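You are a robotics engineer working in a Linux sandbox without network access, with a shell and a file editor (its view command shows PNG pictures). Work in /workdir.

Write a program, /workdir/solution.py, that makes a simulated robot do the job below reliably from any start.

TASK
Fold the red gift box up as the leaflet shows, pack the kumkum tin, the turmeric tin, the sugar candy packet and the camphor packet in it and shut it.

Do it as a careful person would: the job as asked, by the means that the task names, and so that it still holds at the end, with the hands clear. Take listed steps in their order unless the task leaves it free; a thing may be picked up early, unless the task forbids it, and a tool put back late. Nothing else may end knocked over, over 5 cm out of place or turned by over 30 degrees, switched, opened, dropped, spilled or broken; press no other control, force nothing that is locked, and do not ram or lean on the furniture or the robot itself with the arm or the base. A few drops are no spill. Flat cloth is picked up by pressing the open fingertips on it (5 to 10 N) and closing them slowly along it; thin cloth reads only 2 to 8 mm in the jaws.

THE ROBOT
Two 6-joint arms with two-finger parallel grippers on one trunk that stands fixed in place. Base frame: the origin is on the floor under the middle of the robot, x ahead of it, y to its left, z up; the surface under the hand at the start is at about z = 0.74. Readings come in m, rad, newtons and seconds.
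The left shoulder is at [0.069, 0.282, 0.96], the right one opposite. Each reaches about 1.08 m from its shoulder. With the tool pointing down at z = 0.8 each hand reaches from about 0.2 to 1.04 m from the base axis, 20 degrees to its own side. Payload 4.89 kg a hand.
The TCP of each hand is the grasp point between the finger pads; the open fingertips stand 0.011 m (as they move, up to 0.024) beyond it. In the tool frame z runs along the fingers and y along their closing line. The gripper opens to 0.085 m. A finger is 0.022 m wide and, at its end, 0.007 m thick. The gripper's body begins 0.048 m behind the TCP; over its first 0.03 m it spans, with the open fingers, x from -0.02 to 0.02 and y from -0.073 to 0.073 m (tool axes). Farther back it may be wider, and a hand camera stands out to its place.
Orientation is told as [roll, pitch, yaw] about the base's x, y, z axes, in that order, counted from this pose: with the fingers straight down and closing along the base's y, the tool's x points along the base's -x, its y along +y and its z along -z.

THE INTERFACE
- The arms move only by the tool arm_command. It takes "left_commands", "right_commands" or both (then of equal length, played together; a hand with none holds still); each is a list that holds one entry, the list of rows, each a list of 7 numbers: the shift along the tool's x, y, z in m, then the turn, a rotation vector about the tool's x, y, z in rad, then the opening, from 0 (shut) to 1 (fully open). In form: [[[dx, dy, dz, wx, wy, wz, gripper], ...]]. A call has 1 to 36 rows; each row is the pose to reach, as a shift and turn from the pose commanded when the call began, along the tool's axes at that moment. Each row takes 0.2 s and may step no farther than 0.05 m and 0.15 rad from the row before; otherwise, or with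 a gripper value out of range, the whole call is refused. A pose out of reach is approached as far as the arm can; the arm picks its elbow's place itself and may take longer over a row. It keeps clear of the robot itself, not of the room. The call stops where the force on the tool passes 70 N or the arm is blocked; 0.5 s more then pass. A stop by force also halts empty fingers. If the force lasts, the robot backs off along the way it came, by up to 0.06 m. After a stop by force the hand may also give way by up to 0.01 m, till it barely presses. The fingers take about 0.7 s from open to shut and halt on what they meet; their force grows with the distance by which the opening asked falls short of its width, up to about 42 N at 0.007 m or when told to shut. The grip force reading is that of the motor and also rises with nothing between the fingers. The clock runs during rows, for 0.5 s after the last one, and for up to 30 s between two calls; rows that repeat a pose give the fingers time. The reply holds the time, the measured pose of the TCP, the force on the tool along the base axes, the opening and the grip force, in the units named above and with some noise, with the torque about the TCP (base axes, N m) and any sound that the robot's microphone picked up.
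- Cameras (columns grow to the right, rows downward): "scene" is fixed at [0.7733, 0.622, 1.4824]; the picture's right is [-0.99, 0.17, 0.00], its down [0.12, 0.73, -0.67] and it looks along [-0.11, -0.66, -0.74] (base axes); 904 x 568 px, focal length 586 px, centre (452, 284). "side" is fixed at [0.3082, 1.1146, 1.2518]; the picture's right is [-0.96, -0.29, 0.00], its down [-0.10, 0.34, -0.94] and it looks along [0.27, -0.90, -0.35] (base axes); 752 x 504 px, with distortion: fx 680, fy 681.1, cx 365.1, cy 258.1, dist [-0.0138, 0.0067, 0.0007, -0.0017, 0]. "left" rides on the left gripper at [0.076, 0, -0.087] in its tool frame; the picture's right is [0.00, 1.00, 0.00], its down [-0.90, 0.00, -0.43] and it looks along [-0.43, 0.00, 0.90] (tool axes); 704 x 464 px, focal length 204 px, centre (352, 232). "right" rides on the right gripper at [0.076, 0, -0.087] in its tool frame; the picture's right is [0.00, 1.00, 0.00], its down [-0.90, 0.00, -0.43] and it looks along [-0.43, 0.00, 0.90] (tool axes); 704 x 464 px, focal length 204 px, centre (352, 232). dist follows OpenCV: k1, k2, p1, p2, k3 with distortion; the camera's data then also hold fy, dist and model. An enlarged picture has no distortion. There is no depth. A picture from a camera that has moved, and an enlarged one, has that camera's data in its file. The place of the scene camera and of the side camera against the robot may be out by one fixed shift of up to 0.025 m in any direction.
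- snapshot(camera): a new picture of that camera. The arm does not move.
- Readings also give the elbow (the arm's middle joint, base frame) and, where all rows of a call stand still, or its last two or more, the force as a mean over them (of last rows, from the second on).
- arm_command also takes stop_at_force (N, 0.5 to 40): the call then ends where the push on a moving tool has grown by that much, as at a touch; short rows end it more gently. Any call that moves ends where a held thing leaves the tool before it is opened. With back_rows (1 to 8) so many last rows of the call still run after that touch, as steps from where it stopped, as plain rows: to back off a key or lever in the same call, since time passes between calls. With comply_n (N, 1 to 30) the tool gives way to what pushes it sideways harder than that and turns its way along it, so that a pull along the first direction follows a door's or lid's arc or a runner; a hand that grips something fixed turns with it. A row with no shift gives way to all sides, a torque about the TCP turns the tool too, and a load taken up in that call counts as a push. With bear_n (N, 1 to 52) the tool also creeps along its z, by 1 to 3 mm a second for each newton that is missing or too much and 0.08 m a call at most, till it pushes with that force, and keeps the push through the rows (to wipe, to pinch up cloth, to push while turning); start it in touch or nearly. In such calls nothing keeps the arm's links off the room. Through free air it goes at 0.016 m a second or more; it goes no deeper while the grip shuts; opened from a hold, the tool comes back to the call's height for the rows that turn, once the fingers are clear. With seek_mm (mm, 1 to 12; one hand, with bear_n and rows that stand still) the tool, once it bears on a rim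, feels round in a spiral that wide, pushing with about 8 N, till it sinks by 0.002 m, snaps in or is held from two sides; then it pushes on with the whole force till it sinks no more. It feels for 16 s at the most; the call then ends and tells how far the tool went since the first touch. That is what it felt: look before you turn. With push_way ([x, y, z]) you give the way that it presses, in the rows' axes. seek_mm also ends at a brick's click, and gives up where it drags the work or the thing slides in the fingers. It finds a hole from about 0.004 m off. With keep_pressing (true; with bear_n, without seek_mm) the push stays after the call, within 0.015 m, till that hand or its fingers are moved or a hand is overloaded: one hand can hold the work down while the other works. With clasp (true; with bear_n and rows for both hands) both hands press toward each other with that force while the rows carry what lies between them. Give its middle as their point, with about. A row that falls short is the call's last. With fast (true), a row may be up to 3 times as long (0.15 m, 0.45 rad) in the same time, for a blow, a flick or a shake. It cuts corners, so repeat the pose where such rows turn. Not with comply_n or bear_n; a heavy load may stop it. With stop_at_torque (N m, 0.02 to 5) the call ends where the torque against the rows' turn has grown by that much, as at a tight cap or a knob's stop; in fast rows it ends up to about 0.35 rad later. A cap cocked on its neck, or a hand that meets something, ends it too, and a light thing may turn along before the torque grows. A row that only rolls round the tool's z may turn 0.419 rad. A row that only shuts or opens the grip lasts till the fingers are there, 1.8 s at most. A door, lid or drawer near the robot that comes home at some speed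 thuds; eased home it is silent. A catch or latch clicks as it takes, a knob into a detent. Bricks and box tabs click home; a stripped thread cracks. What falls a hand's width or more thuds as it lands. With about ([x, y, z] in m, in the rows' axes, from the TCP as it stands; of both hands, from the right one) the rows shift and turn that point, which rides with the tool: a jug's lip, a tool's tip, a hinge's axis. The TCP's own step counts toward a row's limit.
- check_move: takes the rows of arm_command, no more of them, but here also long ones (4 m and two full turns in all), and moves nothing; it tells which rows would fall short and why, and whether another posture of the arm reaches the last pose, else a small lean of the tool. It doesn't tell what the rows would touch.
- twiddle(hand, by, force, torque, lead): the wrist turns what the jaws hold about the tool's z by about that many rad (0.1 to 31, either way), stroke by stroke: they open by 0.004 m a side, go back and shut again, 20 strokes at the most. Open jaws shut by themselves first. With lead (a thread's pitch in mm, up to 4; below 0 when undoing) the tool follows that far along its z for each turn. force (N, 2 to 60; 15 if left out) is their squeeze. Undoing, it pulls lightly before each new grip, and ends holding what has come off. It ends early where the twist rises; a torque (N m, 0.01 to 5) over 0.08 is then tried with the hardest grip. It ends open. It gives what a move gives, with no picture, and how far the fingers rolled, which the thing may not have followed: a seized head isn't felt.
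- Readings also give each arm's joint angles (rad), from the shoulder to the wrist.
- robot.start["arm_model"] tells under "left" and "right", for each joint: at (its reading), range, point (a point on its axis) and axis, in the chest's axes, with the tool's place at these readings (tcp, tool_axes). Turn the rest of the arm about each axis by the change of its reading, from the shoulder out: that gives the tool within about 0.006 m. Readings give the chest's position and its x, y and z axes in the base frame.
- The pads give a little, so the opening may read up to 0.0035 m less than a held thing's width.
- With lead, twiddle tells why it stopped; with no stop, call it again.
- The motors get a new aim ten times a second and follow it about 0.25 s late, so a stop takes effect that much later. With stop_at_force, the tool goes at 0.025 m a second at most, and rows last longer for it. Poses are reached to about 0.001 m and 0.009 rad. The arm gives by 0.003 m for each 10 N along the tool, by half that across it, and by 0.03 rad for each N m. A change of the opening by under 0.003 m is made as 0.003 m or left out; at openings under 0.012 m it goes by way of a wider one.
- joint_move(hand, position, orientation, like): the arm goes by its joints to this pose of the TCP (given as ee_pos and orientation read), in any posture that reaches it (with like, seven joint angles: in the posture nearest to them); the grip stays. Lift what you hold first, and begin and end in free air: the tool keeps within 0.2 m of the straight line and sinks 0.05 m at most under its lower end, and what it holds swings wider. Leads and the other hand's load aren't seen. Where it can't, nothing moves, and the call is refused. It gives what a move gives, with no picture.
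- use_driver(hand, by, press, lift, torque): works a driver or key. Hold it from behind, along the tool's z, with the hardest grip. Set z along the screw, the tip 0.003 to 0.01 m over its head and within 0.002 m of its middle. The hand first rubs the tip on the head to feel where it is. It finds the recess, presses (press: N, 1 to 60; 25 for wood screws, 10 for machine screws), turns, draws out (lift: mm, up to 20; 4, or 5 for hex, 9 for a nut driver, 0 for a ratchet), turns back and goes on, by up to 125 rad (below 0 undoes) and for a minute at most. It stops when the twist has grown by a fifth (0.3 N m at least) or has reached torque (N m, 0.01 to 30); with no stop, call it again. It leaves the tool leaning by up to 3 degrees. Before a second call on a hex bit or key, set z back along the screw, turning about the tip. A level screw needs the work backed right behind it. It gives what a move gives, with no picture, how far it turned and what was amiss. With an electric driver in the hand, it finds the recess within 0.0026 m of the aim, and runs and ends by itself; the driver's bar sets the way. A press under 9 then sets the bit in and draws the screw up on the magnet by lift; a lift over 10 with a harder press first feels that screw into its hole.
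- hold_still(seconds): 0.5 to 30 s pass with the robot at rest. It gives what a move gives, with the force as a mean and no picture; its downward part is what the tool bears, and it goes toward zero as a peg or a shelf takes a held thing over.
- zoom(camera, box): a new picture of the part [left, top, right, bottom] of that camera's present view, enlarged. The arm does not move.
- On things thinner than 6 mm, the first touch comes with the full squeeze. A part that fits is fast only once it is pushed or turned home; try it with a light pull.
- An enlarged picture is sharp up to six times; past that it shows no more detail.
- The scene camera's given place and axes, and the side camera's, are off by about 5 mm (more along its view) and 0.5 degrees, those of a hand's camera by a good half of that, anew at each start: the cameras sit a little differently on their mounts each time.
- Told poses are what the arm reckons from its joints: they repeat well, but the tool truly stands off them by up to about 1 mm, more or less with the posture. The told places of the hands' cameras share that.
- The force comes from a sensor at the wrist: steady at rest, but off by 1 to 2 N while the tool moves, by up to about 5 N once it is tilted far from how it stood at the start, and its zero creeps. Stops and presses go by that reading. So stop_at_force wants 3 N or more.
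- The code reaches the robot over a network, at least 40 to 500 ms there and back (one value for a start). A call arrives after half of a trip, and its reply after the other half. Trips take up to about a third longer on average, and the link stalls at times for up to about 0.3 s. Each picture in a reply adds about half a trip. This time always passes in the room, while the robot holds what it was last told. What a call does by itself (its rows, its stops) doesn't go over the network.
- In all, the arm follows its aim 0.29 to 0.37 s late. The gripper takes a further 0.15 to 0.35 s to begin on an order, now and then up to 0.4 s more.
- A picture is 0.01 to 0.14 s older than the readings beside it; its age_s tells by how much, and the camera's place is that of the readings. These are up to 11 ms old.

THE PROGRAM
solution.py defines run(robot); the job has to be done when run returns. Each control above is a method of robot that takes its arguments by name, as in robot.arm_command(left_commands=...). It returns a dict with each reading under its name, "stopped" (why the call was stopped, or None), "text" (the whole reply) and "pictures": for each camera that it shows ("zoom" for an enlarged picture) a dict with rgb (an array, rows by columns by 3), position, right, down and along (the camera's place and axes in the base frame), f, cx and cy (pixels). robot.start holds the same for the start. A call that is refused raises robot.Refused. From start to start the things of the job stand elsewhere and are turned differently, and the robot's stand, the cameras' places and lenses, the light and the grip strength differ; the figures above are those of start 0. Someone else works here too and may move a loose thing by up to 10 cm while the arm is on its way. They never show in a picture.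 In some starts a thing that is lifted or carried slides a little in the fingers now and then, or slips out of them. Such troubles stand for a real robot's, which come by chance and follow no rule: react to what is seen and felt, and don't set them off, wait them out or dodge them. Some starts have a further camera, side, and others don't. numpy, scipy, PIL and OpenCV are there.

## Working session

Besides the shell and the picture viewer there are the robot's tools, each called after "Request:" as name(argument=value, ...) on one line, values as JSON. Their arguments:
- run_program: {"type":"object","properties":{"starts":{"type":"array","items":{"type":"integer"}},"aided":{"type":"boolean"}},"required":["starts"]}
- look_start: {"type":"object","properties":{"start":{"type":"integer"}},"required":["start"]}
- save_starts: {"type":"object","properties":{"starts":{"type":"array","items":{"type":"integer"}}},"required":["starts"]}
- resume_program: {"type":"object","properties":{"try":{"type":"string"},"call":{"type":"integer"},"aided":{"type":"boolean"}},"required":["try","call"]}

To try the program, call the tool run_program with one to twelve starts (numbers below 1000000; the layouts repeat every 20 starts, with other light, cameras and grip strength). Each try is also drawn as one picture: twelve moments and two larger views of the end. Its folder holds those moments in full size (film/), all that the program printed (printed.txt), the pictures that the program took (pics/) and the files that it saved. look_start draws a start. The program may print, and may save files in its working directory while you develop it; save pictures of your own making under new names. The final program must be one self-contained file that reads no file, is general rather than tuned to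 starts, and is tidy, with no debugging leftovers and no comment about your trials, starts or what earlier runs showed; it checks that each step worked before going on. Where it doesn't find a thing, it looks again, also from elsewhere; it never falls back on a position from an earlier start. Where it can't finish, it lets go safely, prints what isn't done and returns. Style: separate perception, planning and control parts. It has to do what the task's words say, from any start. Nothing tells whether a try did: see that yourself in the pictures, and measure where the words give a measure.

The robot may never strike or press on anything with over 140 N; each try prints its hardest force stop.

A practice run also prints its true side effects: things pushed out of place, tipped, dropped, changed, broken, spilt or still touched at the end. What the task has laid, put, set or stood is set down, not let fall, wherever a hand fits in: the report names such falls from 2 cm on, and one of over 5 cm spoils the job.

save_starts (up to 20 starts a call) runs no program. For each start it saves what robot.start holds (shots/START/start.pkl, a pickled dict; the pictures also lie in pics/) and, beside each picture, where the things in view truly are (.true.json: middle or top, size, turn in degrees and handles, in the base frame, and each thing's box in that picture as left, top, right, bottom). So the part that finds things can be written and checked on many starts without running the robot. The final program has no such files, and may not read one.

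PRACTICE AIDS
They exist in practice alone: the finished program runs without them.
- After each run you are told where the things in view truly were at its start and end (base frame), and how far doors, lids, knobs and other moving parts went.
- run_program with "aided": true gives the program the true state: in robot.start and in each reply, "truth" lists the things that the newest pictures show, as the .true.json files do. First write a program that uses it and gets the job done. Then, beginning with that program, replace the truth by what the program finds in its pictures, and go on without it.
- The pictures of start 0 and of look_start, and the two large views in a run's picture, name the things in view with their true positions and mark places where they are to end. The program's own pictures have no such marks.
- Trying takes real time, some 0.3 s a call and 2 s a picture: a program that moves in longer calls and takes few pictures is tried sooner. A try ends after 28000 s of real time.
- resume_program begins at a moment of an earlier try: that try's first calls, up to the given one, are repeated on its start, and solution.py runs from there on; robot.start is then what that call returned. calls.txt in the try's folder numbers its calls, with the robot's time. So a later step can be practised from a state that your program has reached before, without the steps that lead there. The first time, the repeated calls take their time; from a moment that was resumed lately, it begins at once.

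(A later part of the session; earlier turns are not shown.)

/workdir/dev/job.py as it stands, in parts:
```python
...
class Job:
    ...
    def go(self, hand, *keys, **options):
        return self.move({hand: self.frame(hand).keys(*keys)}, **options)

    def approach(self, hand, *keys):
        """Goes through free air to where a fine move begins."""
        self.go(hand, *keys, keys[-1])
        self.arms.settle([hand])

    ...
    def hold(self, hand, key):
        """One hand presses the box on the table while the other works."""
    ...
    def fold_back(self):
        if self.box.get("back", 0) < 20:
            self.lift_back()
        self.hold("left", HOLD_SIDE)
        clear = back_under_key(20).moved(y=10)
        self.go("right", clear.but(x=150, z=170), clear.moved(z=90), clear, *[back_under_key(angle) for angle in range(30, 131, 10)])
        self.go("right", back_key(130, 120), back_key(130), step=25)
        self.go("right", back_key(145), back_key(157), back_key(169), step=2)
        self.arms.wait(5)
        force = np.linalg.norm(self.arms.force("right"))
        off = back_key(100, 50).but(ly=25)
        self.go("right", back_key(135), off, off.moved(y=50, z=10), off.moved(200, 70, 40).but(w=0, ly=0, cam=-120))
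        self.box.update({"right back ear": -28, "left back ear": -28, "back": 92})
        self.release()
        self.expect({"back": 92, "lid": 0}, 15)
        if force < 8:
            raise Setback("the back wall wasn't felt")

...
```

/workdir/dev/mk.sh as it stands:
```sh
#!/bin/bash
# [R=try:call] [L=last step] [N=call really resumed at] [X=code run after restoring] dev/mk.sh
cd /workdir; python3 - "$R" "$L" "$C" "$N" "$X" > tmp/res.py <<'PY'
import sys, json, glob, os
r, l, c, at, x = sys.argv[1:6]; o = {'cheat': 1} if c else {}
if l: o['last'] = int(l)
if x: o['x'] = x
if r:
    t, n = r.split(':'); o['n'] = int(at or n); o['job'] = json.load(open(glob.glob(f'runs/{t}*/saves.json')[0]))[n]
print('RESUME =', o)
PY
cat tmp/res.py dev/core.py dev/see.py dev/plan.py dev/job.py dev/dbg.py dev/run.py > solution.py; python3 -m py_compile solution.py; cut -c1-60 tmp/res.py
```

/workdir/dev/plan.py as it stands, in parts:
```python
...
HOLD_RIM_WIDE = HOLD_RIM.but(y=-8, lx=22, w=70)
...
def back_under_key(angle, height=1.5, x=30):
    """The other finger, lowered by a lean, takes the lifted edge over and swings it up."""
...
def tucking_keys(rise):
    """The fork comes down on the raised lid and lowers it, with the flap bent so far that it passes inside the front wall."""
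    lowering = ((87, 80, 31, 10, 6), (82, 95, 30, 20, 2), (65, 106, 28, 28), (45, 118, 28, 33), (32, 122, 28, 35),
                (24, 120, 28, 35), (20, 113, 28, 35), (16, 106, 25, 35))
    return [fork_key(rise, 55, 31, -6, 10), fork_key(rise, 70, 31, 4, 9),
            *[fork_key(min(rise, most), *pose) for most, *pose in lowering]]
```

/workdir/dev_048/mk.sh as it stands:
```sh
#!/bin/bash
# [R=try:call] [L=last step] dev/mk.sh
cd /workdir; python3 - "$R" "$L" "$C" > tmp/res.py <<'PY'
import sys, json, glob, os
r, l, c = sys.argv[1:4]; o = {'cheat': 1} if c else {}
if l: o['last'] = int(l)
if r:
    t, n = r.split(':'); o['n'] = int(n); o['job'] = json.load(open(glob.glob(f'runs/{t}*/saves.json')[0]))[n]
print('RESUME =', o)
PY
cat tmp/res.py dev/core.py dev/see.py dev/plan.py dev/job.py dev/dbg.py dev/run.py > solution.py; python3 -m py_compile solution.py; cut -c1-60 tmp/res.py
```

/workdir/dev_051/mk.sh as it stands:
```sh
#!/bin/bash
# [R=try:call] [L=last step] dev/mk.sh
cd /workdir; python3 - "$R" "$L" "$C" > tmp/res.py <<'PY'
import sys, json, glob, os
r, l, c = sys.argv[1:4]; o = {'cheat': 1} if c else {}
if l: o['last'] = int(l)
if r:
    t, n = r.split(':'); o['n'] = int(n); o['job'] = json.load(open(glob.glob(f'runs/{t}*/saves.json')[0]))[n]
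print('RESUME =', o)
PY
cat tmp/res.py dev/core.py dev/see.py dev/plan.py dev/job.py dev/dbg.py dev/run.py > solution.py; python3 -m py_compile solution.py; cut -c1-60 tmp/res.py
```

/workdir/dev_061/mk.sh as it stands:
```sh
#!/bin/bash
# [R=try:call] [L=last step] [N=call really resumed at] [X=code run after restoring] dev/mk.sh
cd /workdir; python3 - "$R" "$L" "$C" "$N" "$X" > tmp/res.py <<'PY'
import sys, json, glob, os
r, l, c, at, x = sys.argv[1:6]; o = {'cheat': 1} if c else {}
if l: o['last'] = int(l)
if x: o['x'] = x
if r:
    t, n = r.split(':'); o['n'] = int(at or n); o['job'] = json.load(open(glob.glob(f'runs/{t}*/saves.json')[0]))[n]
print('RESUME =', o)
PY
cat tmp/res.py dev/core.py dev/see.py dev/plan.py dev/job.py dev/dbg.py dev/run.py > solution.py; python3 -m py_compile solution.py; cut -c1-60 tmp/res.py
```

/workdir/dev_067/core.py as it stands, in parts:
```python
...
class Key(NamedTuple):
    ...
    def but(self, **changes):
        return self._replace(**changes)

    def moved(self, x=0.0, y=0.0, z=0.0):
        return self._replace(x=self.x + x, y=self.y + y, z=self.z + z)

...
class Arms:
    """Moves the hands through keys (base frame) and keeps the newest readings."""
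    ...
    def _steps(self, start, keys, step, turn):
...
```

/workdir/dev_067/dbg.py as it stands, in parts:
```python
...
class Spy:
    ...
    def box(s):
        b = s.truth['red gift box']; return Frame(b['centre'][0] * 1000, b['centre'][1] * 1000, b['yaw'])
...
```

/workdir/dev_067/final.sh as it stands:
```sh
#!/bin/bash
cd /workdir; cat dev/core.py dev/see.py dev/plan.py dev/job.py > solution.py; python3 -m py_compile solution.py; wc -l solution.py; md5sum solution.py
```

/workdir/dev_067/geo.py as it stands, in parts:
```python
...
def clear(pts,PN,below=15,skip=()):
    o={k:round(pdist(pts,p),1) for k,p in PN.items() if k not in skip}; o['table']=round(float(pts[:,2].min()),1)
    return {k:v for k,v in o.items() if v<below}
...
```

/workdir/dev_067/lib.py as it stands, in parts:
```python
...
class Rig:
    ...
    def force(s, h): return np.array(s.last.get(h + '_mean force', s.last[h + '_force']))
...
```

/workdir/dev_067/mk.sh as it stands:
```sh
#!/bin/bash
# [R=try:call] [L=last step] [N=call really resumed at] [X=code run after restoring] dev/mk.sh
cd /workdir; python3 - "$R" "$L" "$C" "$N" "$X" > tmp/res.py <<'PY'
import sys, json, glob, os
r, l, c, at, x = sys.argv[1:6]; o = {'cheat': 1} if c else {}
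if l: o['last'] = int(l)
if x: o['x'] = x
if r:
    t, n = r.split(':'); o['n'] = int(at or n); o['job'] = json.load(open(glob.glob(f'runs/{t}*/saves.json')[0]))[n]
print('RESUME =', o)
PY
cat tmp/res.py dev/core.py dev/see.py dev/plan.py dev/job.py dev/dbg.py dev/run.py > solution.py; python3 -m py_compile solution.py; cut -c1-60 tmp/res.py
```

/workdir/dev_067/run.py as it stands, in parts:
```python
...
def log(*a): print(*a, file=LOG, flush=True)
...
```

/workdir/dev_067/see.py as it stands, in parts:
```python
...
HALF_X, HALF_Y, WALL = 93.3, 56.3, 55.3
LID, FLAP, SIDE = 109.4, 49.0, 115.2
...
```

```bash
cd /workdir; cat > tmp/r2.py <<'E'
for f in ('core','see','plan'): exec(open(f'/workdir/dev/{f}.py').read())
np.set_printoptions(precision=1, suppress=True)
print(LID,FLAP,HALF_X,HALF_Y,WALL)
ks=tucking_keys(89)
for k in ks: print(np.array(k[:7]))
A=Arms.__new__(Arms)
st=A._steps(ks[0].moved(z=30),ks,6,8.3)
for i,k in enumerate(st): print(i+1,np.array(k[1:7]))
E
python3 tmp/r2.py; ls runs/069_start92 runs/069_start92/film; cat runs/069_start92/calls.txt | tail -32 | head -12; cat dev/dbg.py | head -40
```

```text
109.4 49.0 93.3 56.3 55.3
[-25.   47.7 178.6   0.    0.   18.9  38.3]
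[-25.   45.3 170.    0.    0.   21.3  42.3]
[-25.   39.3 163.9   0.    0.   21.1  41.4]
[-25.   29.4 152.8   0.    0.   21.4  38.5]
[-25.    5.6 135.    0.    0.   12.   36.1]
[-25.  -13.7 109.9   0.    0.   -6.8  34.3]
[-25.  -22.   92.1   0.    0.  -18.5  33.7]
[-25.  -26.6  80.9   0.    0.  -25.9  34.6]
[-25.  -29.8  74.9   0.    0.  -27.6  37.7]
[-25.  -32.6  70.4   0.    0.  -25.3  39.3]
1 [ 47.7 202.6   0.    0.   18.9  38.3]
2 [ 47.7 196.6   0.    0.   18.9  38.3]
3 [ 47.7 190.6   0.    0.   18.9  38.3]
4 [ 47.7 184.6   0.    0.   18.9  38.3]
5 [ 47.7 178.6   0.    0.   18.9  38.3]
6 [ 46.5 174.3   0.    0.   20.1  40.3]
7 [ 45.3 170.    0.    0.   21.3  42.3]
8 [ 42.3 167.    0.    0.   21.2  41.8]
9 [ 39.3 163.9   0.    0.   21.1  41.4]
10 [ 36.  160.2   0.    0.   21.2  40.4]
11 [ 32.7 156.5   0.    0.   21.3  39.4]
12 [ 29.4 152.8   0.    0.   21.4  38.5]
13 [ 24.7 149.3   0.    0.   19.5  38. ]
14 [ 19.9 145.7   0.    0.   17.6  37.5]
15 [ 15.1 142.1   0.    0.   15.8  37. ]
16 [ 10.4 138.5   0.    0.   13.9  36.6]
17 [  5.6 135.    0.    0.   12.   36.1]
18 [  2.4 130.8   0.    0.    8.9  35.8]
19 [ -0.8 126.6   0.    0.    5.7  35.5]
20 [ -4.  122.4   0.    0.    2.6  35.2]
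21 [ -7.2 118.2   0.    0.   -0.5  34.9]
22 [-10.5 114.    0.    0.   -3.7  34.6]
23 [-13.7 109.9   0.    0.   -6.8  34.3]
24 [-15.7 105.4   0.    0.   -9.7  34.1]
25 [-17.8 101.    0.    0.  -12.7  34. ]
26 [-19.9  96.6   0.    0.  -15.6  33.9]
27 [-22.   92.1   0.    0.  -18.5  33.7]
28 [-23.5  88.4   0.    0.  -21.   34. ]
29 [-25.1  84.6   0.    0.  -23.5  34.3]
30 [-26.6  80.9   0.    0.  -25.9  34.6]
31 [-28.2  77.9   0.    0.  -26.8  36.2]
32 [-29.8  74.9   0.    0.  -27.6  37.7]
33 [-32.6  70.4   0.    0.  -25.3  39.3]
runs/069_start92:
calls.txt
film
film.png
log.txt
pics
printed.txt
records.pkl
saves.json
solution.py
texts.txt

runs/069_start92/film:
00_0s.png
01_38s.png
02_63s.png
03_106s.png
04_140s.png
05_201s.png
06_252s.png
07_352s.png
08_438s.png
09_601s.png
10_706s.png
11_793s.png
359 715.5 s snapshot
360 719.0 s arm_command
361 720.6 s arm_command
362 721.0 s snapshot
363 722.6 s arm_command
364 724.4 s arm_command
365 728.3 s arm_command
366 736.9 s arm_command
367 739.7 s arm_command
368 741.0 s arm_command
369 743.3 s arm_command
370 747.2 s arm_command

np.set_printoptions(precision=1, suppress=True, linewidth=170)
SHORT = {'front wall': 'f', 'back wall': 'b', 'lid': 'lid', 'tuck flap': 'tuck'}
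for _s in ('left', 'right'):
    for _k, _v in {'front ear': 'fe', 'back ear': 'be', 'outer wall': 'o', 'wall top': 't', 'inner wall': 'i', 'lid wing': 'w'}.items(): SHORT[f'{_s} {_k}'] = _s[0] + _v
class Spy:
    def __init__(s, robot):
        s.r = robot; s.start = robot.start; s.Refused = robot.Refused; s.n = 0; s.truth = {}; s.ang = {}; s.shown = {}; s.note(robot.start)
    def note(s, r):
        for t in r.get('truth') or []:
            n = t['name'].replace('red gift box ', ''); s.truth[n] = t
            if n in SHORT: s.ang[SHORT[n]] = t['now']
    def __getattr__(s, name):
        def call(**k):
            r = getattr(s.r, name)(**k); s.n += 1; s.note(r); open('texts.txt', 'a').write(f'--- {s.n} {name}\n' + r.get('text', '') + '\n')
            if r.get('stopped') and 'as much as was asked' not in r['stopped']: pass
            for l in r.get('text', '').split('\n'):
                if 'sound' in l.lower() or 'heard' in l.lower(): log('  SOUND', s.n, l[:120])
            return r
        return call
    def box(s):
        b = s.truth['red gift box']; return Frame(b['centre'][0] * 1000, b['centre'][1] * 1000, b['yaw'])
def say(A, tag, *hands):
    s = A.robot; b = s.box(); o = f'[{s.n}] {A.reply["time_s"]:.0f}s {tag}'
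    for h in hands:
        m = A.measured(h); F = A.force(h); e = np.linalg.norm(np.array(m[:3]) - A.key[h][:3])
        o += f' {h[0]}:{np.r_[b.local(m[:2]), m.z - TABLE]} e{e:.1f}/{np.degrees(Rotation.from_matrix(m.axes().T @ A.key[h].axes()).magnitude()):.1f} F{np.r_[F[:2] @ turn2(b.yaw), F[2]]} w{A.width(h):.0f}'
    ch = {k: v for k, v in s.ang.items() if abs(v - s.shown.get(k, 0)) > .9}; s.shown.update(ch)
    t = s.truth['red gift box']; bb = (t['centre'], t['yaw'], t['tilt'])
    if bb != s.shown.get('box'): o += f' box{bb}'; s.shown['box'] = bb
    print(o, ' '.join(f'{k}={v:.0f}' for k, v in ch.items()))
import json
class DevArms(Arms):
    log = {}
    def dump(s):
        s.log[s.robot.n] = {h: [float(v) for v in k] for h, k in s.key.items()}; json.dump(s.log, open('keys.json', 'w'))
    def _play(s, *a):
        r = super()._play(*a); s.dump(); return r
    def wait(s, t):
        super().wait(t); s.dump()
```

```bash
cd /workdir; awk '/^--- 366/{f=1} /^--- 368/{f=0} f' runs/069_start92/texts.txt | cut -c1-400 | head -50; grep -h "flap doesn't go in" -r runs/*/printed.txt | wc -l; grep -l "flap doesn't go in" -r runs/*/printed.txt
```

```text
--- 366 arm_command
time_s: 736.9
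left_ee_pos: [0.607, 0.1038, 0.8109]
left_orientation: [-0.003, -0.393, -1.569]
left_force: [-0.2, 0.6, 3.1]
left_ft_torque: [-0.03, -0.04, -0.05]
left_grip_width: 0.0699
left_gripper_force: 0.1
left_joint angles: [0.159, 0.543, 0.0, 1.885, 2.489, 1.182, -1.398]
left_elbow: [0.275, 0.3778, 1.324]
right_ee_pos: [0.5744, 0.0259, 0.8375]
right_orientation: [-0.476, -0.001, 1.569]
right_force: [-2.0, 1.5, 2.5]
right_ft_torque: [-0.07, -0.11, -0.01]
right_grip_width: 0.0395
right_gripper_force: 4.2
right_joint angles: [0.611, 0.599, 0.0, 1.836, 2.834, 1.836, -1.012]
right_elbow: [0.2518, -0.277, 1.311]
right joints allow a turn about the tool's z of: [4.014, -1.92]
chest position: [-0.0, -0.0, 0.96]
chest axes: [[1.0, 0.0, 0.0002], [0.0, 1.0, 0.0], [-0.0002, 0.0, 1.0]]
stopped in row 33 (right hand): the force on the tool changed by as much as was asked; the commanded pose now lies on the row's line, as far along as the tool got
--- 367 arm_command
time_s: 739.7
left_ee_pos: [0.6071, 0.1038, 0.8109]
left_orientation: [-0.003, -0.393, -1.569]
left_force: [0.5, 0.4, 1.2]
left_ft_torque: [-0.04, -0.05, -0.07]
left_grip_width: 0.0699
left_gripper_force: 0.5
left_joint angles: [0.159, 0.541, 0.0, 1.885, 2.489, 1.183, -1.398]
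left_elbow: [0.275, 0.3778, 1.324]
right_ee_pos: [0.5544, 0.026, 0.8954]
right_orientation: [-0.48, -0.005, 1.569]
right_force: [-0.5, 0.1, -1.1]
right_ft_torque: [-0.02, -0.17, -0.03]
right_grip_width: 0.0376
right_gripper_force: 0.0
right_joint angles: [0.63, 0.471, 0.0, 1.85, 2.721, 1.843, -0.993]
right_elbow: [0.212, -0.3009, 1.3391]
right joints allow a turn about the tool's z of: [4.014, -1.92]
chest position: [0.0001, -0.0, 0.96]
chest axes: [[1.0, 0.0, 0.0], [0.0, 1.0, 0.0], [0.0, 0.0, 1.0]]
stopped in row 7 (right hand): the held thing left the tool; the commanded pose is now the measured one
20
runs/051_start25/printed.txt
runs/053_start40/printed.txt
runs/053_start53/printed.txt
runs/062_start75/printed.txt
runs/062_start82/printed.txt
runs/063_start75/printed.txt
runs/069_start92/printed.txt
```

```bash
cd /workdir; cat > tmp/x1.py <<'E'
J.box['flap']=47
J.hold("left", HOLD_RIM_WIDE)
rise = 180 - J.box["back"] - J.box["lid"]
over, *tucking = tucking_keys(rise)
J.approach("right", over.but(z=255), over.moved(z=30))
J.go("right", over, *tucking[:5], step=6)
for k in A._steps(tucking[4], tucking[5:], 3, 8.3):
    J.go("right", k, k)
    log('     left', A.force('left'))
E
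R=068_start92:359 L=17 X="$(cat tmp/x1.py)" dev/mk.sh
```

```text
RESUME = {'last': 17, 'x': 'J.box[\'flap\']=47\nJ.hold("left
```

Request:
resume_program(try="068_start92", call=359, aided=true)

```text
start 92: the program ran to its end; ended at 758 s after 24 calls; force stops 0; side effects: gift box lid is still touched; gift box flap is still touched; gift box left side is still touched; gift box left roll is still touched; picture: runs/070_start92/film.png
truly, at the start (base frame, m): red gift box middle [0.714, 0.033, 0.741], turned 64.0 degrees; kumkum tin middle [0.961, 0.236, 0.752], turned -112.0 degrees; red gift box inside top [0.71, 0.035, 0.743], turned 64.0 degrees; turmeric tin middle [0.683, 0.284, 0.752], turned -8.0 degrees; sugar candy packet middle [0.879, -0.391, 0.752], turned -152.0 degrees; camphor packet middle [0.653, -0.37, 0.751], turned 19.0 degrees; red gift box left inner wall middle [0.633, -0.13, 0.741], turned to 0.0 degrees (shut 90.0, open 0.0); red gift box left wall top middle [0.646, -0.103, 0.741], turned to 0.0 degrees (shut 90.0, open 0.0); red gift box left outer wall middle [0.66, -0.075, 0.741], turned to -0.0 degrees (shut 90.0, open 0.0); red gift box left back ear middle [0.589, -0.033, 0.741], turned to 0.0 degrees (shut 90.0, open 0.0); red gift box left front ear middle [0.737, -0.106, 0.741], turned to -0.0 degrees (shut 90.0, open 0.0); red gift box left lid wing middle [0.518, 0.016, 0.741], turned to 0.0 degrees (shut 90.0, open 0.0); red gift box right lid wing middle [0.608, 0.199, 0.741], turned to 0.0 degrees (shut 90.0, open 0.0); red gift box right back ear middle [0.69, 0.173, 0.741], turned to 0.0 degrees (shut 90.0, open 0.0); red gift box back wall middle [0.638, 0.071, 0.741], turned to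 -0.0 degrees (shut 90.0, open 0.0); red gift box front wall middle [0.789, -0.004, 0.741], turned to 0.0 degrees (shut 90.0, open 0.0)
truly, at the end (base frame, m): red gift box middle [0.617, 0.001, 0.741], turned -90.0 degrees; kumkum tin middle [0.594, 0.005, 0.755], turned -101.0 degrees; red gift box inside top [0.621, 0.001, 0.743], turned -90.0 degrees; turmeric tin middle [0.642, 0.006, 0.755], turned 10.0 degrees; sugar candy packet middle [0.611, -0.05, 0.755], turned 179.0 degrees; camphor packet middle [0.609, 0.057, 0.754], turned 1.0 degrees; red gift box left wall top middle [0.616, 0.092, 0.797], turned to 89.1 degrees (shut 90.0, open 0.0); red gift box left lid wing middle [0.613, 0.084, 0.794], turned to 88.9 degrees (shut 90.0, open 0.0); red gift box tuck flap middle [0.565, 0.001, 0.805], turned to 101.7 degrees (shut 90.0, open 0.0); red gift box left outer wall middle [0.616, 0.095, 0.769], turned to 89.5 degrees (shut 90.0, open 0.0); red gift box left inner wall middle [0.616, 0.088, 0.77], turned to 90.2 degrees (shut 90.0, open 0.0); red gift box lid middle [0.62, 0.001, 0.813], turned to 72.1 degrees (shut 90.0, open 0.0); red gift box front wall middle [0.56, 0.001, 0.769], turned to 89.9 degrees (shut 90.0, open 0.0); red gift box right lid wing middle [0.613, -0.081, 0.794], turned to 89.1 degrees (shut 90.0, open 0.0); red gift box back wall middle [0.673, 0.002, 0.769], turned to 90.7 degrees (shut 90.0, open 0.0); red gift box right wall top middle [0.617, -0.089, 0.796], turned to 91.9 degrees (shut 90.0, open 0.0)
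truly, parts that move: red gift box left inner wall turns from 90 (shut) to 0 (open) degrees: 0 at the start, 0 to 90.2 on the way, 90.2 at the end; red gift box left wall top turns from 90 (shut) to 0 (open) degrees: 0 at the start, 0 to 89.1 on the way, 89.1 at the end; red gift box left outer wall turns from 90 (shut) to 0 (open) degrees: -0 at the start, -0 to 89.5 on the way, 89.5 at the end; red gift box left back ear turns from 90 (shut) to 0 (open) degrees: 0 at the start, 0 to 0 on the way, 0 at the end; red gift box left front ear turns from 90 (shut) to 0 (open) degrees: -0 at the start, -0 to -0 on the way, -0 at the end; red gift box left lid wing turns from 90 (shut) to 0 (open) degrees: 0 at the start, 0 to 88.9 on the way, 88.9 at the end; red gift box right lid wing turns from 90 (shut) to 0 (open) degrees: 0 at the start, 0 to 89.2 on the way, 89.1 at the end; red gift box right back ear turns from 90 (shut) to 0 (open) degrees: 0 at the start, 0 to 0 on the way, 0 at the end
DONE {'ri': 87.3, 'tuck': 101.7, 'lid': 72.1} [('sug', [51, -6], 15, 0), ('cam', [-56, -8], 14, 0), ('kum', [-4, -23], 15, 0), ('tur', [-5, 25], 15, 0)]
```

```bash
cd /workdir; cut -c1-200 runs/070_start92/log.txt
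```

```text
  [360] move 719s l:[-102.8   -8.1   99.8] e0.2 F[-0.3  0.   0.1] w69.5/0 red(616,1,741,-90,0) sug(610,-50,755,179,0) cam(608,57,754,1,0) kum(593,5,755,-101,0) tur(641,6,755,10,0) lw=89 rw=89 lt=89 rt
  [361] move 721s r:[199.7 -44.7 169.5] e0.7 F[-0.7 -0.3 -0.5] w0.0/22 
  [362] box 0.00 r err [ 0.5 -1.9] -0.1 f=90(90) b=89(90) lid=2(1) (0.0s)
  [363] move 723s l:[-86.8  -8.9  68.8] e1.0 F[-0.3  0.9  0.3] w69.5/0 
  [364] move 724s l:[-86.6  -7.7  60.2] e7.7 F[ 1.  -1.6 17.1] w71.8/6 
  [365] move 728s r:[-25.4  46.4 207.7] e1.8 F[-0.4 -0.2  0.2] w38.4/0 
  [366] move 734s r:[-25.5 -14.2 111.3] e1.6 F[-0.9 -1.7  2.1] w35.3/3 cam(609,57,754,1,0) kum(594,5,755,-101,0) tuck=113 lid=43 b=91
  [367] move 736s r:[-25.4 -15.4 109.1] e1.9 F[-1.  -2.7  2.9] w35.3/2 lid=45
     left [-1.3  0.3 16.4]
  [368] move 737s r:[-25.4 -16.4 106.7] e2.0 F[ 0.7 -3.   3.6] w35.0/2 tuck=114 lid=46
     left [-1.3  0.4 16.3]
  [369] move 738s r:[-25.5 -18.4 103.6] e1.8 F[-0.3 -2.   2.7] w35.3/2 lid=49
     left [-1.   0.1 16.4]
  [370] move 740s r:[-25.4 -19.3 101.2] e1.8 F[ 0.6 -3.   3.7] w35.7/3 lid=50
     left [-1.2  0.6 16.3]
  [371] move 741s r:[-25.4 -20.3  98.6] e1.6 F[-1.3 -3.4  3.7] w35.7/3 sug(611,-50,755,179,0) lid=53
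     left [-1.1  0.3 16.2]
  [372] move 742s r:[-25.5 -21.5  96. ] e1.6 F[-0.1 -2.2  2.9] w35.7/3 lid=54
     left [-1.2  0.5 16.3]
  [373] move 744s r:[-25.4 -22.8  93.8] e1.9 F[-0.2 -1.8  2.8] w35.7/3 lid=56
     left [-1.4  0.6 16.2]
  [374] move 745s r:[-25.6 -24.   90.8] e1.5 F[-0.4 -2.1  2.1] w35.7/4 lid=58
     left [-0.9  0.7 16.3]
  [375] move 746s r:[-25.4 -24.8  88.8] e1.5 F[-1.  -2.4  2.4] w35.7/4 lid=60
     left [-1.2  0.7 16.1]
  [376] move 748s r:[-25.3 -25.5  86.8] e1.6 F[ 0.3 -2.7  2.6] w35.7/4 lid=61
     left [-0.9  0.5 16. ]
  [377] move 749s r:[-25.4 -26.4  84.6] e1.6 F[-0.1 -1.5  2.3] w35.7/4 tur(642,6,755,10,0) lid=63
     left [-1.2  0.6 16.1]
  [378] move 750s r:[-25.2 -27.2  82.3] e1.5 F[ 1.2 -3.1  2.6] w36.1/4 tuck=113 lid=64
     left [-1.   0.7 16. ]
  [379] move 752s r:[-25.4 -27.9  80.1] e1.3 F[ 0.2 -2.4  2.8] w36.1/4 red(617,1,741,-90,0) lid=66
     left [-0.9  0.6 16.1]
  [380] move 753s r:[-25.4 -28.7  78.7] e1.8 F[-0.8 -1.1  1.7] w36.1/4 tuck=112 lid=67
     left [-0.8  0.6 16.1]
  [381] move 756s r:[-25.3 -30.2  75.5] e0.7 F[-0.7 -3.2  0.6] w38.4/1 tuck=106 lid=69
     left [-0.9  1.1 16. ]
  [382] move 757s r:[-25.1 -31.6  73.9] e1.4 F[-0.3 -2.3  1.7] w39.5/3 tuck=103 lid=70
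     left [-0.9  1.1 15.8]
  [383] move 758s r:[-25.4 -32.3  72.2] e1.9 F[ 0.5 -0.4  2.6] w38.8/2 tuck=102 lid=72
     left [-1.   0.9 15.8]
```

```bash
cd /workdir; python3 - <<'E'
p='dev/job.py'; s=open(p).read()
old='''        self.go("right", clear.but(x=150, z=170), clear.moved(z=90), clear, *[back_under_key(angle) for angle in range(30, 131, 10)])
'''
new='''        self.go("right", clear.but(x=150, z=170), clear.moved(z=90), clear,
                *[back_under_key(angle) for angle in range(30, 131, 10)])
'''
assert old in s; open(p,'w').write(s.replace(old,new))
p='dev/plan.py'; s=open(p).read(); assert '(16, 106, 25, 35)' in s; open(p,'w').write(s.replace('(16, 106, 25, 35)','(16, 106, 22, 35)'))
E
dev/final.sh; mkdir -p dev_071; cp dev/{core,see,plan,job}.py dev_071/
```

```text
1561 solution.py
0941bd0895fca690b480957088904dc7  solution.py
```

Request:
run_program(starts=[96,97,98,99,100,101,102,103,112,109,110,111])

```text
start 96: the program ran to its end; ended at 686 s after 340 calls; force stops 0; side effects: none; picture: runs/071_start96/film.png
truly, at the start (base frame, m): red gift box middle [0.638, -0.075, 0.741], turned 168.0 degrees; kumkum tin middle [0.687, 0.106, 0.752], turned -157.0 degrees; red gift box inside top [0.637, -0.079, 0.743], turned 168.0 degrees; turmeric tin middle [0.599, 0.275, 0.752], turned -129.0 degrees; sugar candy packet middle [0.737, -0.401, 0.752], turned 17.0 degrees; camphor packet middle [0.594, -0.453, 0.751], turned 104.0 degrees; red gift box tuck flap middle [0.587, -0.315, 0.741], turned to -0.0 degrees (shut 90.0, open 0.0); red gift box lid middle [0.603, -0.238, 0.741], turned to -0.0 degrees (shut 90.0, open 0.0); red gift box right lid wing middle [0.503, -0.217, 0.741], turned to 0.0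 degrees (shut 90.0, open 0.0); red gift box left lid wing middle [0.703, -0.26, 0.741], turned to 0.0 degrees (shut 90.0, open 0.0); red gift box right front ear middle [0.543, 0.03, 0.741], turned to -0.0 degrees (shut 90.0, open 0.0); red gift box front wall middle [0.656, 0.007, 0.741], turned to 0.0 degrees (shut 90.0, open 0.0); red gift box back wall middle [0.62, -0.157, 0.741], turned to -0.0 degrees (shut 90.0, open 0.0); red gift box right back ear middle [0.509, -0.132, 0.741], turned to 0.0 degrees (shut 90.0, open 0.0); red gift box left front ear middle [0.768, -0.018, 0.741], turned to -0.0 degrees (shut 90.0, open 0.0); red gift box left back ear middle [0.733, -0.18, 0.741], turned to 0.0 degrees (shut 90.0, open 0.0)
truly, at the end (base frame, m): red gift box middle [0.521, -0.002, 0.741], turned -88.0 degrees; kumkum tin middle [0.5, 0.003, 0.755], turned -110.0 degrees; red gift box inside top [0.525, -0.002, 0.743], turned -88.0 degrees; turmeric tin middle [0.546, 0.004, 0.755], turned -102.0 degrees; sugar candy packet middle [0.519, -0.053, 0.755], turned 1.0 degrees; camphor packet middle [0.514, 0.055, 0.754], turned -178.0 degrees; red gift box right wall top middle [0.524, -0.092, 0.796], turned to 91.5 degrees (shut 90.0, open 0.0); red gift box left wall top middle [0.518, 0.088, 0.797], turned to 88.1 degrees (shut 90.0, open 0.0); red gift box right front ear middle [0.492, -0.093, 0.768], turned to 89.5 degrees (shut 90.0, open 0.0); red gift box left front ear middle [0.486, 0.087, 0.768], turned to 89.5 degrees (shut 90.0, open 0.0); red gift box right outer wall middle [0.524, -0.095, 0.769], turned to 89.5 degrees (shut 90.0, open 0.0); red gift box left outer wall middle [0.518, 0.092, 0.769], turned to 89.5 degrees (shut 90.0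, open 0.0); red gift box right lid wing middle [0.523, -0.083, 0.775], turned to 90.9 degrees (shut 90.0, open 0.0); red gift box left lid wing middle [0.518, 0.08, 0.775], turned to 89.6 degrees (shut 90.0, open 0.0); red gift box right inner wall middle [0.523, -0.088, 0.769], turned to 87.8 degrees (shut 90.0, open 0.0); red gift box left inner wall middle [0.518, 0.085, 0.77], turned to 91.2 degrees (shut 90.0, open 0.0)
truly, parts that move: red gift box tuck flap turns from 90 (shut) to 0 (open) degrees: -0 at the start, -0 to 104.5 on the way, 89.4 at the end; red gift box lid turns from 90 (shut) to 0 (open) degrees: -0 at the start, -8.1 to 90.2 on the way, 90.1 at the end; red gift box right lid wing turns from 90 (shut) to 0 (open) degrees: 0 at the start, 0 to 158.3 on the way, 90.9 at the end; red gift box left lid wing turns from 90 (shut) to 0 (open) degrees: 0 at the start, 0 to 156 on the way, 89.6 at the end; red gift box right front ear turns from 90 (shut) to 0 (open) degrees: -0 at the start, -70.2 to 155.8 on the way, 89.5 at the end; red gift box front wall turns from 90 (shut) to 0 (open) degrees: 0 at the start, 0 to 158.4 on the way, 89.4 at the end; red gift box back wall turns from 90 (shut) to 0 (open) degrees: -0 at the start, -0 to 159.8 on the way, 91 at the end; red gift box right back ear turns from 90 (shut) to 0 (open) degrees: 0 at the start, -69.7 to 155.8 on the way, 89.5 at the end
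The box is folded, packed and shut.

start 97: the program ran to its end; ended at 712 s after 359 calls; force stops 0; side effects: none; picture: runs/071_start97/film.png
truly, at the start (base frame, m): red gift box middle [0.513, -0.091, 0.741], turned -89.0 degrees; kumkum tin middle [0.514, 0.182, 0.752], turned 60.0 degrees; red gift box inside top [0.517, -0.091, 0.743], turned -89.0 degrees; turmeric tin middle [0.657, 0.099, 0.752], turned 78.0 degrees; sugar candy packet middle [0.753, -0.463, 0.752], turned 158.0 degrees; camphor packet middle [0.771, -0.253, 0.751], turned 92.0 degrees; red gift box left inner wall middle [0.509, 0.091, 0.741], turned to 0.0 degrees (shut 90.0, open 0.0); red gift box left wall top middle [0.51, 0.06, 0.741], turned to 0.0 degrees (shut 90.0, open 0.0); red gift box left outer wall middle [0.511, 0.03, 0.741], turned to -0.0 degrees (shut 90.0, open 0.0); red gift box left back ear middle [0.593, 0.025, 0.741], turned to 0.0 degrees (shut 90.0, open 0.0); red gift box left front ear middle [0.428, 0.022, 0.741], turned to -0.0 degrees (shut 90.0, open 0.0); red gift box right inner wall middle [0.517, -0.273, 0.741], turned to 0.0 degrees (shut 90.0, open 0.0); red gift box right wall top middle [0.516, -0.243, 0.741], turned to 0.0 degrees (shut 90.0, open 0.0); red gift box left lid wing middle [0.679, 0.014, 0.741], turned to 0.0 degrees (shut 90.0, open 0.0); red gift box right outer wall middle [0.515, -0.212, 0.741], turned to -0.0 degrees (shut 90.0, open 0.0); red gift box right front ear middle [0.433, -0.208, 0.741], turned to -0.0 degrees (shut 90.0, open 0.0)
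truly, at the end (base frame, m): red gift box middle [0.532, -0.002, 0.741], turned -90.0 degrees; kumkum tin middle [0.509, 0.005, 0.755], turned 103.0 degrees; red gift box inside top [0.536, -0.002, 0.743], turned -90.0 degrees; turmeric tin middle [0.555, 0.004, 0.755], turned 109.0 degrees; sugar candy packet middle [0.527, -0.052, 0.755], turned 178.0 degrees; camphor packet middle [0.526, 0.055, 0.754], turned -179.0 degrees; red gift box right wall top middle [0.532, -0.092, 0.796], turned to 92.5 degrees (shut 90.0, open 0.0); red gift box left wall top middle [0.532, 0.088, 0.797], turned to 85.9 degrees (shut 90.0, open 0.0); red gift box right front ear middle [0.5, -0.092, 0.768], turned to 89.5 degrees (shut 90.0, open 0.0); red gift box left front ear middle [0.5, 0.088, 0.768], turned to 89.5 degrees (shut 90.0, open 0.0); red gift box right outer wall middle [0.532, -0.095, 0.769], turned to 89.5 degrees (shut 90.0, open 0.0); red gift box left outer wall middle [0.532, 0.092, 0.769], turned to 89.5 degrees (shut 90.0, open 0.0); red gift box right lid wing middle [0.532, -0.084, 0.775], turned to 90.4 degrees (shut 90.0, open 0.0); red gift box left lid wing middle [0.532, 0.08, 0.775], turned to 90.4 degrees (shut 90.0, open 0.0); red gift box right inner wall middle [0.532, -0.088, 0.769], turned to 86.7 degrees (shut 90.0, open 0.0); red gift box left inner wall middle [0.532, 0.084, 0.77], turned to 93.3 degrees (shut 90.0, open 0.0)
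truly, parts that move: red gift box left inner wall turns from 90 (shut) to 0 (open) degrees: 0 at the start, 0 to 109.6 on the way, 93.3 at the end; red gift box left wall top turns from 90 (shut) to 0 (open) degrees: 0 at the start, 0 to 98.2 on the way, 85.9 at the end; red gift box left outer wall turns from 90 (shut) to 0 (open) degrees: -0 at the start, -0.2 to 90.4 on the way, 89.5 at the end; red gift box left back ear turns from 90 (shut) to 0 (open) degrees: 0 at the start, -71.4 to 154.6 on the way, 89.5 at the end; red gift box left front ear turns from 90 (shut) to 0 (open) degrees: -0 at the start, -71 to 155.1 on the way, 89.5 at the end; red gift box right inner wall turns from 90 (shut) to 0 (open) degrees: 0 at the start, 0 to 108.6 on the way, 86.7 at the end; red gift box right wall top turns from 90 (shut) to 0 (open) degrees: 0 at the start, 0 to 98.3 on the way, 92.5 at the end; red gift box left lid wing turns from 90 (shut) to 0 (open) degrees: 0 at the start, 0 to 157.7 on the way, 90.4 at the end
The box is folded, packed and shut.

start 98: the program ran to its end; ended at 669 s after 356 calls; force stops 0; side effects: none; picture: runs/071_start98/film.png
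truly, at the start (base frame, m): red gift box middle [0.545, -0.032, 0.741], turned -76.0 degrees; kumkum tin middle [0.457, 0.24, 0.752], turned 39.0 degrees; red gift box inside top [0.549, -0.031, 0.743], turned -76.0 degrees; turmeric tin middle [0.604, 0.233, 0.752], turned -176.0 degrees; sugar candy packet middle [0.589, -0.44, 0.752], turned -90.0 degrees; camphor packet middle [0.506, -0.415, 0.751], turned 2.0 degrees; red gift box left wall top middle [0.508, 0.115, 0.741], turned to 0.0 degrees (shut 90.0, open 0.0); red gift box left outer wall middle [0.515, 0.085, 0.741], turned to -0.0 degrees (shut 90.0, open 0.0); red gift box left back ear middle [0.597, 0.099, 0.741], turned to 0.0 degrees (shut 90.0, open 0.0); red gift box left inner wall middle [0.5, 0.144, 0.741], turned to 0.0 degrees (shut 90.0, open 0.0); red gift box left front ear middle [0.436, 0.059, 0.741], turned to -0.0 degrees (shut 90.0, open 0.0); red gift box left lid wing middle [0.682, 0.108, 0.741], turned to 0.0 degrees (shut 90.0, open 0.0); red gift box back wall middle [0.626, -0.012, 0.741], turned to -0.0 degrees (shut 90.0, open 0.0); red gift box right inner wall middle [0.589, -0.209, 0.741], turned to 0.0 degrees (shut 90.0, open 0.0); red gift box front wall middle [0.463, -0.053, 0.741], turned to 0.0 degrees (shut 90.0, open 0.0); red gift box lid middle [0.706, 0.009, 0.741], turned to -0.0 degrees (shut 90.0, open 0.0)
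truly, at the end (base frame, m): red gift box middle [0.534, 0.0, 0.741], turned -90.0 degrees; kumkum tin middle [0.511, 0.005, 0.755], turned 83.0 degrees; red gift box inside top [0.538, 0.0, 0.743], turned -90.0 degrees; turmeric tin middle [0.558, 0.005, 0.755], turned -135.0 degrees; sugar candy packet middle [0.53, -0.051, 0.755], turned -1.0 degrees; camphor packet middle [0.528, 0.056, 0.754], turned 0.0 degrees; red gift box right wall top middle [0.534, -0.09, 0.796], turned to 92.0 degrees (shut 90.0, open 0.0); red gift box left wall top middle [0.535, 0.091, 0.797], turned to 88.4 degrees (shut 90.0, open 0.0); red gift box right front ear middle [0.502, -0.09, 0.768], turned to 89.5 degrees (shut 90.0, open 0.0); red gift box left front ear middle [0.503, 0.091, 0.768], turned to 89.5 degrees (shut 90.0, open 0.0); red gift box right outer wall middle [0.534, -0.093, 0.769], turned to 89.5 degrees (shut 90.0, open 0.0); red gift box left outer wall middle [0.535, 0.094, 0.769], turned to 89.5 degrees (shut 90.0, open 0.0); red gift box right lid wing middle [0.534, -0.082, 0.775], turned to 89.0 degrees (shut 90.0, open 0.0); red gift box left lid wing middle [0.535, 0.083, 0.775], turned to 88.8 degrees (shut 90.0, open 0.0); red gift box right inner wall middle [0.534, -0.086, 0.769], turned to 87.2 degrees (shut 90.0, open 0.0); red gift box left inner wall middle [0.535, 0.087, 0.77], turned to 90.8 degrees (shut 90.0, open 0.0)
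truly, parts that move: red gift box left wall top turns from 90 (shut) to 0 (open) degrees: 0 at the start, 0 to 99.1 on the way, 88.4 at the end; red gift box left outer wall turns from 90 (shut) to 0 (open) degrees: -0 at the start, -0.2 to 90.4 on the way, 89.5 at the end; red gift box left back ear turns from 90 (shut) to 0 (open) degrees: 0 at the start, -70.4 to 155 on the way, 89.5 at the end; red gift box left inner wall turns from 90 (shut) to 0 (open) degrees: 0 at the start, 0 to 109.3 on the way, 90.8 at the end; red gift box left front ear turns from 90 (shut) to 0 (open) degrees: -0 at the start, -70 to 157.9 on the way, 89.5 at the end; red gift box left lid wing turns from 90 (shut) to 0 (open) degrees: 0 at the start, 0 to 155.1 on the way, 88.8 at the end; red gift box back wall turns from 90 (shut) to 0 (open) degrees: -0 at the start, -0 to 160 on the way, 91 at the end; red gift box right inner wall turns from 90 (shut) to 0 (open) degrees: 0 at the start, 0 to 110.3 on the way, 87.2 at the end
The box is folded, packed and shut.

start 99: the program ran to its end; ended at 632 s after 377 calls; force stops 1, the hardest at 70 N; side effects: none; picture: runs/071_start99/film.png
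truly, at the start (base frame, m): red gift box middle [0.545, -0.045, 0.741], turned -82.0 degrees; kumkum tin middle [0.494, 0.258, 0.752], turned -173.0 degrees; red gift box inside top [0.549, -0.044, 0.743], turned -82.0 degrees; turmeric tin middle [0.793, 0.18, 0.752], turned -133.0 degrees; sugar candy packet middle [0.529, -0.378, 0.752], turned -49.0 degrees; camphor packet middle [0.72, -0.213, 0.751], turned 140.0 degrees; red gift box right inner wall middle [0.571, -0.225, 0.741], turned to 0.0 degrees (shut 90.0, open 0.0); red gift box left back ear middle [0.611, 0.08, 0.741], turned to 0.0 degrees (shut 90.0, open 0.0); red gift box left lid wing middle [0.697, 0.08, 0.741], turned to 0.0 degrees (shut 90.0, open 0.0); red gift box right wall top middle [0.567, -0.195, 0.741], turned to 0.0 degrees (shut 90.0, open 0.0); red gift box right back ear middle [0.643, -0.147, 0.741], turned to 0.0 degrees (shut 90.0, open 0.0); red gift box left inner wall middle [0.52, 0.135, 0.741], turned to 0.0 degrees (shut 90.0, open 0.0); red gift box left wall top middle [0.524, 0.105, 0.741], turned to 0.0 degrees (shut 90.0, open 0.0); red gift box left outer wall middle [0.528, 0.075, 0.741], turned to -0.0 degrees (shut 90.0, open 0.0); red gift box right outer wall middle [0.562, -0.165, 0.741], turned to -0.0 degrees (shut 90.0, open 0.0); red gift box right lid wing middle [0.726, -0.122, 0.741], turned to 0.0 degrees (shut 90.0, open 0.0)
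truly, at the end (base frame, m): red gift box middle [0.522, 0.0, 0.741], turned -89.0 degrees; kumkum tin middle [0.498, 0.004, 0.755], turned -142.0 degrees; red gift box inside top [0.526, 0.0, 0.743], turned -89.0 degrees; turmeric tin middle [0.545, 0.005, 0.755], turned -111.0 degrees; sugar candy packet middle [0.517, -0.052, 0.755], turned 1.0 degrees; camphor packet middle [0.514, 0.056, 0.754], turned 179.0 degrees; red gift box right wall top middle [0.523, -0.09, 0.797], turned to 86.2 degrees (shut 90.0, open 0.0); red gift box left wall top middle [0.521, 0.09, 0.796], turned to 92.0 degrees (shut 90.0, open 0.0); red gift box left front ear middle [0.489, 0.09, 0.768], turned to 89.5 degrees (shut 90.0, open 0.0); red gift box right front ear middle [0.491, -0.091, 0.768], turned to 89.5 degrees (shut 90.0, open 0.0); red gift box left outer wall middle [0.521, 0.093, 0.769], turned to 89.5 degrees (shut 90.0, open 0.0); red gift box right outer wall middle [0.523, -0.094, 0.769], turned to 89.5 degrees (shut 90.0, open 0.0); red gift box left lid wing middle [0.521, 0.082, 0.776], turned to 89.3 degrees (shut 90.0, open 0.0); red gift box right lid wing middle [0.522, -0.082, 0.776], turned to 89.2 degrees (shut 90.0, open 0.0); red gift box right inner wall middle [0.523, -0.087, 0.77], turned to 93.1 degrees (shut 90.0, open 0.0); red gift box left inner wall middle [0.521, 0.086, 0.769], turned to 87.3 degrees (shut 90.0, open 0.0)
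truly, parts that move: red gift box right inner wall turns from 90 (shut) to 0 (open) degrees: 0 at the start, 0 to 111 on the way, 93.1 at the end; red gift box left back ear turns from 90 (shut) to 0 (open) degrees: 0 at the start, -63.3 to 156.7 on the way, 89.5 at the end; red gift box left lid wing turns from 90 (shut) to 0 (open) degrees: 0 at the start, 0 to 157.1 on the way, 89.3 at the end; red gift box right wall top turns from 90 (shut) to 0 (open) degrees: 0 at the start, 0 to 98.9 on the way, 86.2 at the end; red gift box right back ear turns from 90 (shut) to 0 (open) degrees: 0 at the start, -63.3 to 154.8 on the way, 89.5 at the end; red gift box left inner wall turns from 90 (shut) to 0 (open) degrees: 0 at the start, 0 to 110.7 on the way, 87.3 at the end; red gift box left wall top turns from 90 (shut) to 0 (open) degrees: 0 at the start, 0 to 99.2 on the way, 92 at the end; red gift box left outer wall turns from 90 (shut) to 0 (open) degrees: -0 at the start, -0.2 to 90.4 on the way, 89.5 at the end
The box is folded, packed and shut.

start 100: the program ran to its end; ended at 697 s after 357 calls; force stops 1, the hardest at 70 N; side effects: none; picture: runs/071_start100/film.png
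truly, at the start (base frame, m): red gift box middle [0.721, 0.127, 0.741], turned 147.0 degrees; kumkum tin middle [0.549, 0.358, 0.752], turned -55.0 degrees; red gift box inside top [0.718, 0.124, 0.743], turned 147.0 degrees; turmeric tin middle [0.774, 0.337, 0.752], turned -82.0 degrees; sugar candy packet middle [0.494, -0.334, 0.752], turned 161.0 degrees; camphor packet middle [0.541, -0.21, 0.751], turned -175.0 degrees; red gift box right inner wall middle [0.567, 0.225, 0.741], turned to 0.0 degrees (shut 90.0, open 0.0); red gift box tuck flap middle [0.588, -0.08, 0.741], turned to -0.0 degrees (shut 90.0, open 0.0); red gift box right wall top middle [0.593, 0.209, 0.741], turned to 0.0 degrees (shut 90.0, open 0.0); red gift box left lid wing middle [0.716, -0.069, 0.741], turned to 0.0 degrees (shut 90.0, open 0.0); red gift box right front ear middle [0.669, 0.258, 0.741], turned to -0.0 degrees (shut 90.0, open 0.0); red gift box right outer wall middle [0.619, 0.192, 0.741], turned to -0.0 degrees (shut 90.0, open 0.0); red gift box lid middle [0.631, -0.013, 0.741], turned to -0.0 degrees (shut 90.0, open 0.0); red gift box right back ear middle [0.579, 0.119, 0.741], turned to 0.0 degrees (shut 90.0, open 0.0); red gift box left back ear middle [0.772, -0.005, 0.741], turned to 0.0 degrees (shut 90.0, open 0.0); red gift box front wall middle [0.766, 0.197, 0.741], turned to 0.0 degrees (shut 90.0, open 0.0)
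truly, at the end (base frame, m): red gift box middle [0.525, 0.034, 0.741], turned -88.0 degrees; kumkum tin middle [0.501, 0.038, 0.755], turned -51.0 degrees; red gift box inside top [0.529, 0.035, 0.743], turned -88.0 degrees; turmeric tin middle [0.55, 0.039, 0.755], turned -76.0 degrees; sugar candy packet middle [0.521, -0.018, 0.755], turned -179.0 degrees; camphor packet middle [0.517, 0.091, 0.754], turned -178.0 degrees; red gift box left wall top middle [0.522, 0.125, 0.796], turned to 92.3 degrees (shut 90.0, open 0.0); red gift box right wall top middle [0.528, -0.056, 0.797], turned to 88.9 degrees (shut 90.0, open 0.0); red gift box left front ear middle [0.49, 0.123, 0.768], turned to 89.5 degrees (shut 90.0, open 0.0); red gift box right front ear middle [0.496, -0.057, 0.768], turned to 89.5 degrees (shut 90.0, open 0.0); red gift box left outer wall middle [0.522, 0.128, 0.769], turned to 89.5 degrees (shut 90.0, open 0.0); red gift box right outer wall middle [0.528, -0.059, 0.769], turned to 89.5 degrees (shut 90.0, open 0.0); red gift box left lid wing middle [0.522, 0.116, 0.775], turned to 90.0 degrees (shut 90.0, open 0.0); red gift box right lid wing middle [0.527, -0.048, 0.775], turned to 89.7 degrees (shut 90.0, open 0.0); red gift box left inner wall middle [0.522, 0.121, 0.769], turned to 86.9 degrees (shut 90.0, open 0.0); red gift box right inner wall middle [0.528, -0.052, 0.77], turned to 90.3 degrees (shut 90.0, open 0.0)
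truly, parts that move: red gift box right inner wall turns from 90 (shut) to 0 (open) degrees: 0 at the start, 0 to 108.7 on the way, 90.3 at the end; red gift box tuck flap turns from 90 (shut) to 0 (open) degrees: -0 at the start, -0 to 103.2 on the way, 88.8 at the end; red gift box right wall top turns from 90 (shut) to 0 (open) degrees: 0 at the start, 0 to 99.1 on the way, 88.9 at the end; red gift box left lid wing turns from 90 (shut) to 0 (open) degrees: 0 at the start, 0 to 157 on the way, 90 at the end; red gift box right front ear turns from 90 (shut) to 0 (open) degrees: -0 at the start, -59.1 to 157.4 on the way, 89.5 at the end; red gift box right outer wall turns from 90 (shut) to 0 (open) degrees: -0 at the start, -0 to 90.4 on the way, 89.5 at the end; red gift box lid turns from 90 (shut) to 0 (open) degrees: -0 at the start, -8 to 90.8 on the way, 90.8 at the end; red gift box right back ear turns from 90 (shut) to 0 (open) degrees: 0 at the start, -70.4 to 151.9 on the way, 89.5 at the end
The box is folded, packed and shut.

start 101: the program ran to its end; ended at 639 s after 364 calls; force stops 0; side effects: none; picture: runs/071_start101/film.png
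truly, at the start (base frame, m): red gift box middle [0.602, -0.116, 0.741], turned -29.0 degrees; kumkum tin middle [0.464, 0.101, 0.752], turned 82.0 degrees; red gift box inside top [0.604, -0.112, 0.743], turned -29.0 degrees; turmeric tin middle [0.549, 0.193, 0.752], turned -101.0 degrees; sugar candy packet middle [0.689, -0.398, 0.752], turned -158.0 degrees; camphor packet middle [0.51, -0.415, 0.751], turned 54.0 degrees; red gift box left lid wing middle [0.594, 0.08, 0.741], turned to 0.0 degrees (shut 90.0, open 0.0); red gift box left back ear middle [0.542, 0.012, 0.741], turned to 0.0 degrees (shut 90.0, open 0.0); red gift box lid middle [0.683, 0.03, 0.741], turned to -0.0 degrees (shut 90.0, open 0.0); red gift box left wall top middle [0.469, -0.042, 0.741], turned to 0.0 degrees (shut 90.0, open 0.0); red gift box left outer wall middle [0.496, -0.057, 0.741], turned to -0.0 degrees (shut 90.0, open 0.0); red gift box left inner wall middle [0.443, -0.027, 0.741], turned to 0.0 degrees (shut 90.0, open 0.0); red gift box tuck flap middle [0.721, 0.098, 0.741], turned to -0.0 degrees (shut 90.0, open 0.0); red gift box back wall middle [0.643, -0.042, 0.741], turned to -0.0 degrees (shut 90.0, open 0.0); red gift box left front ear middle [0.461, -0.132, 0.741], turned to -0.0 degrees (shut 90.0, open 0.0); red gift box right lid wing middle [0.772, -0.019, 0.741], turned to 0.0 degrees (shut 90.0, open 0.0)
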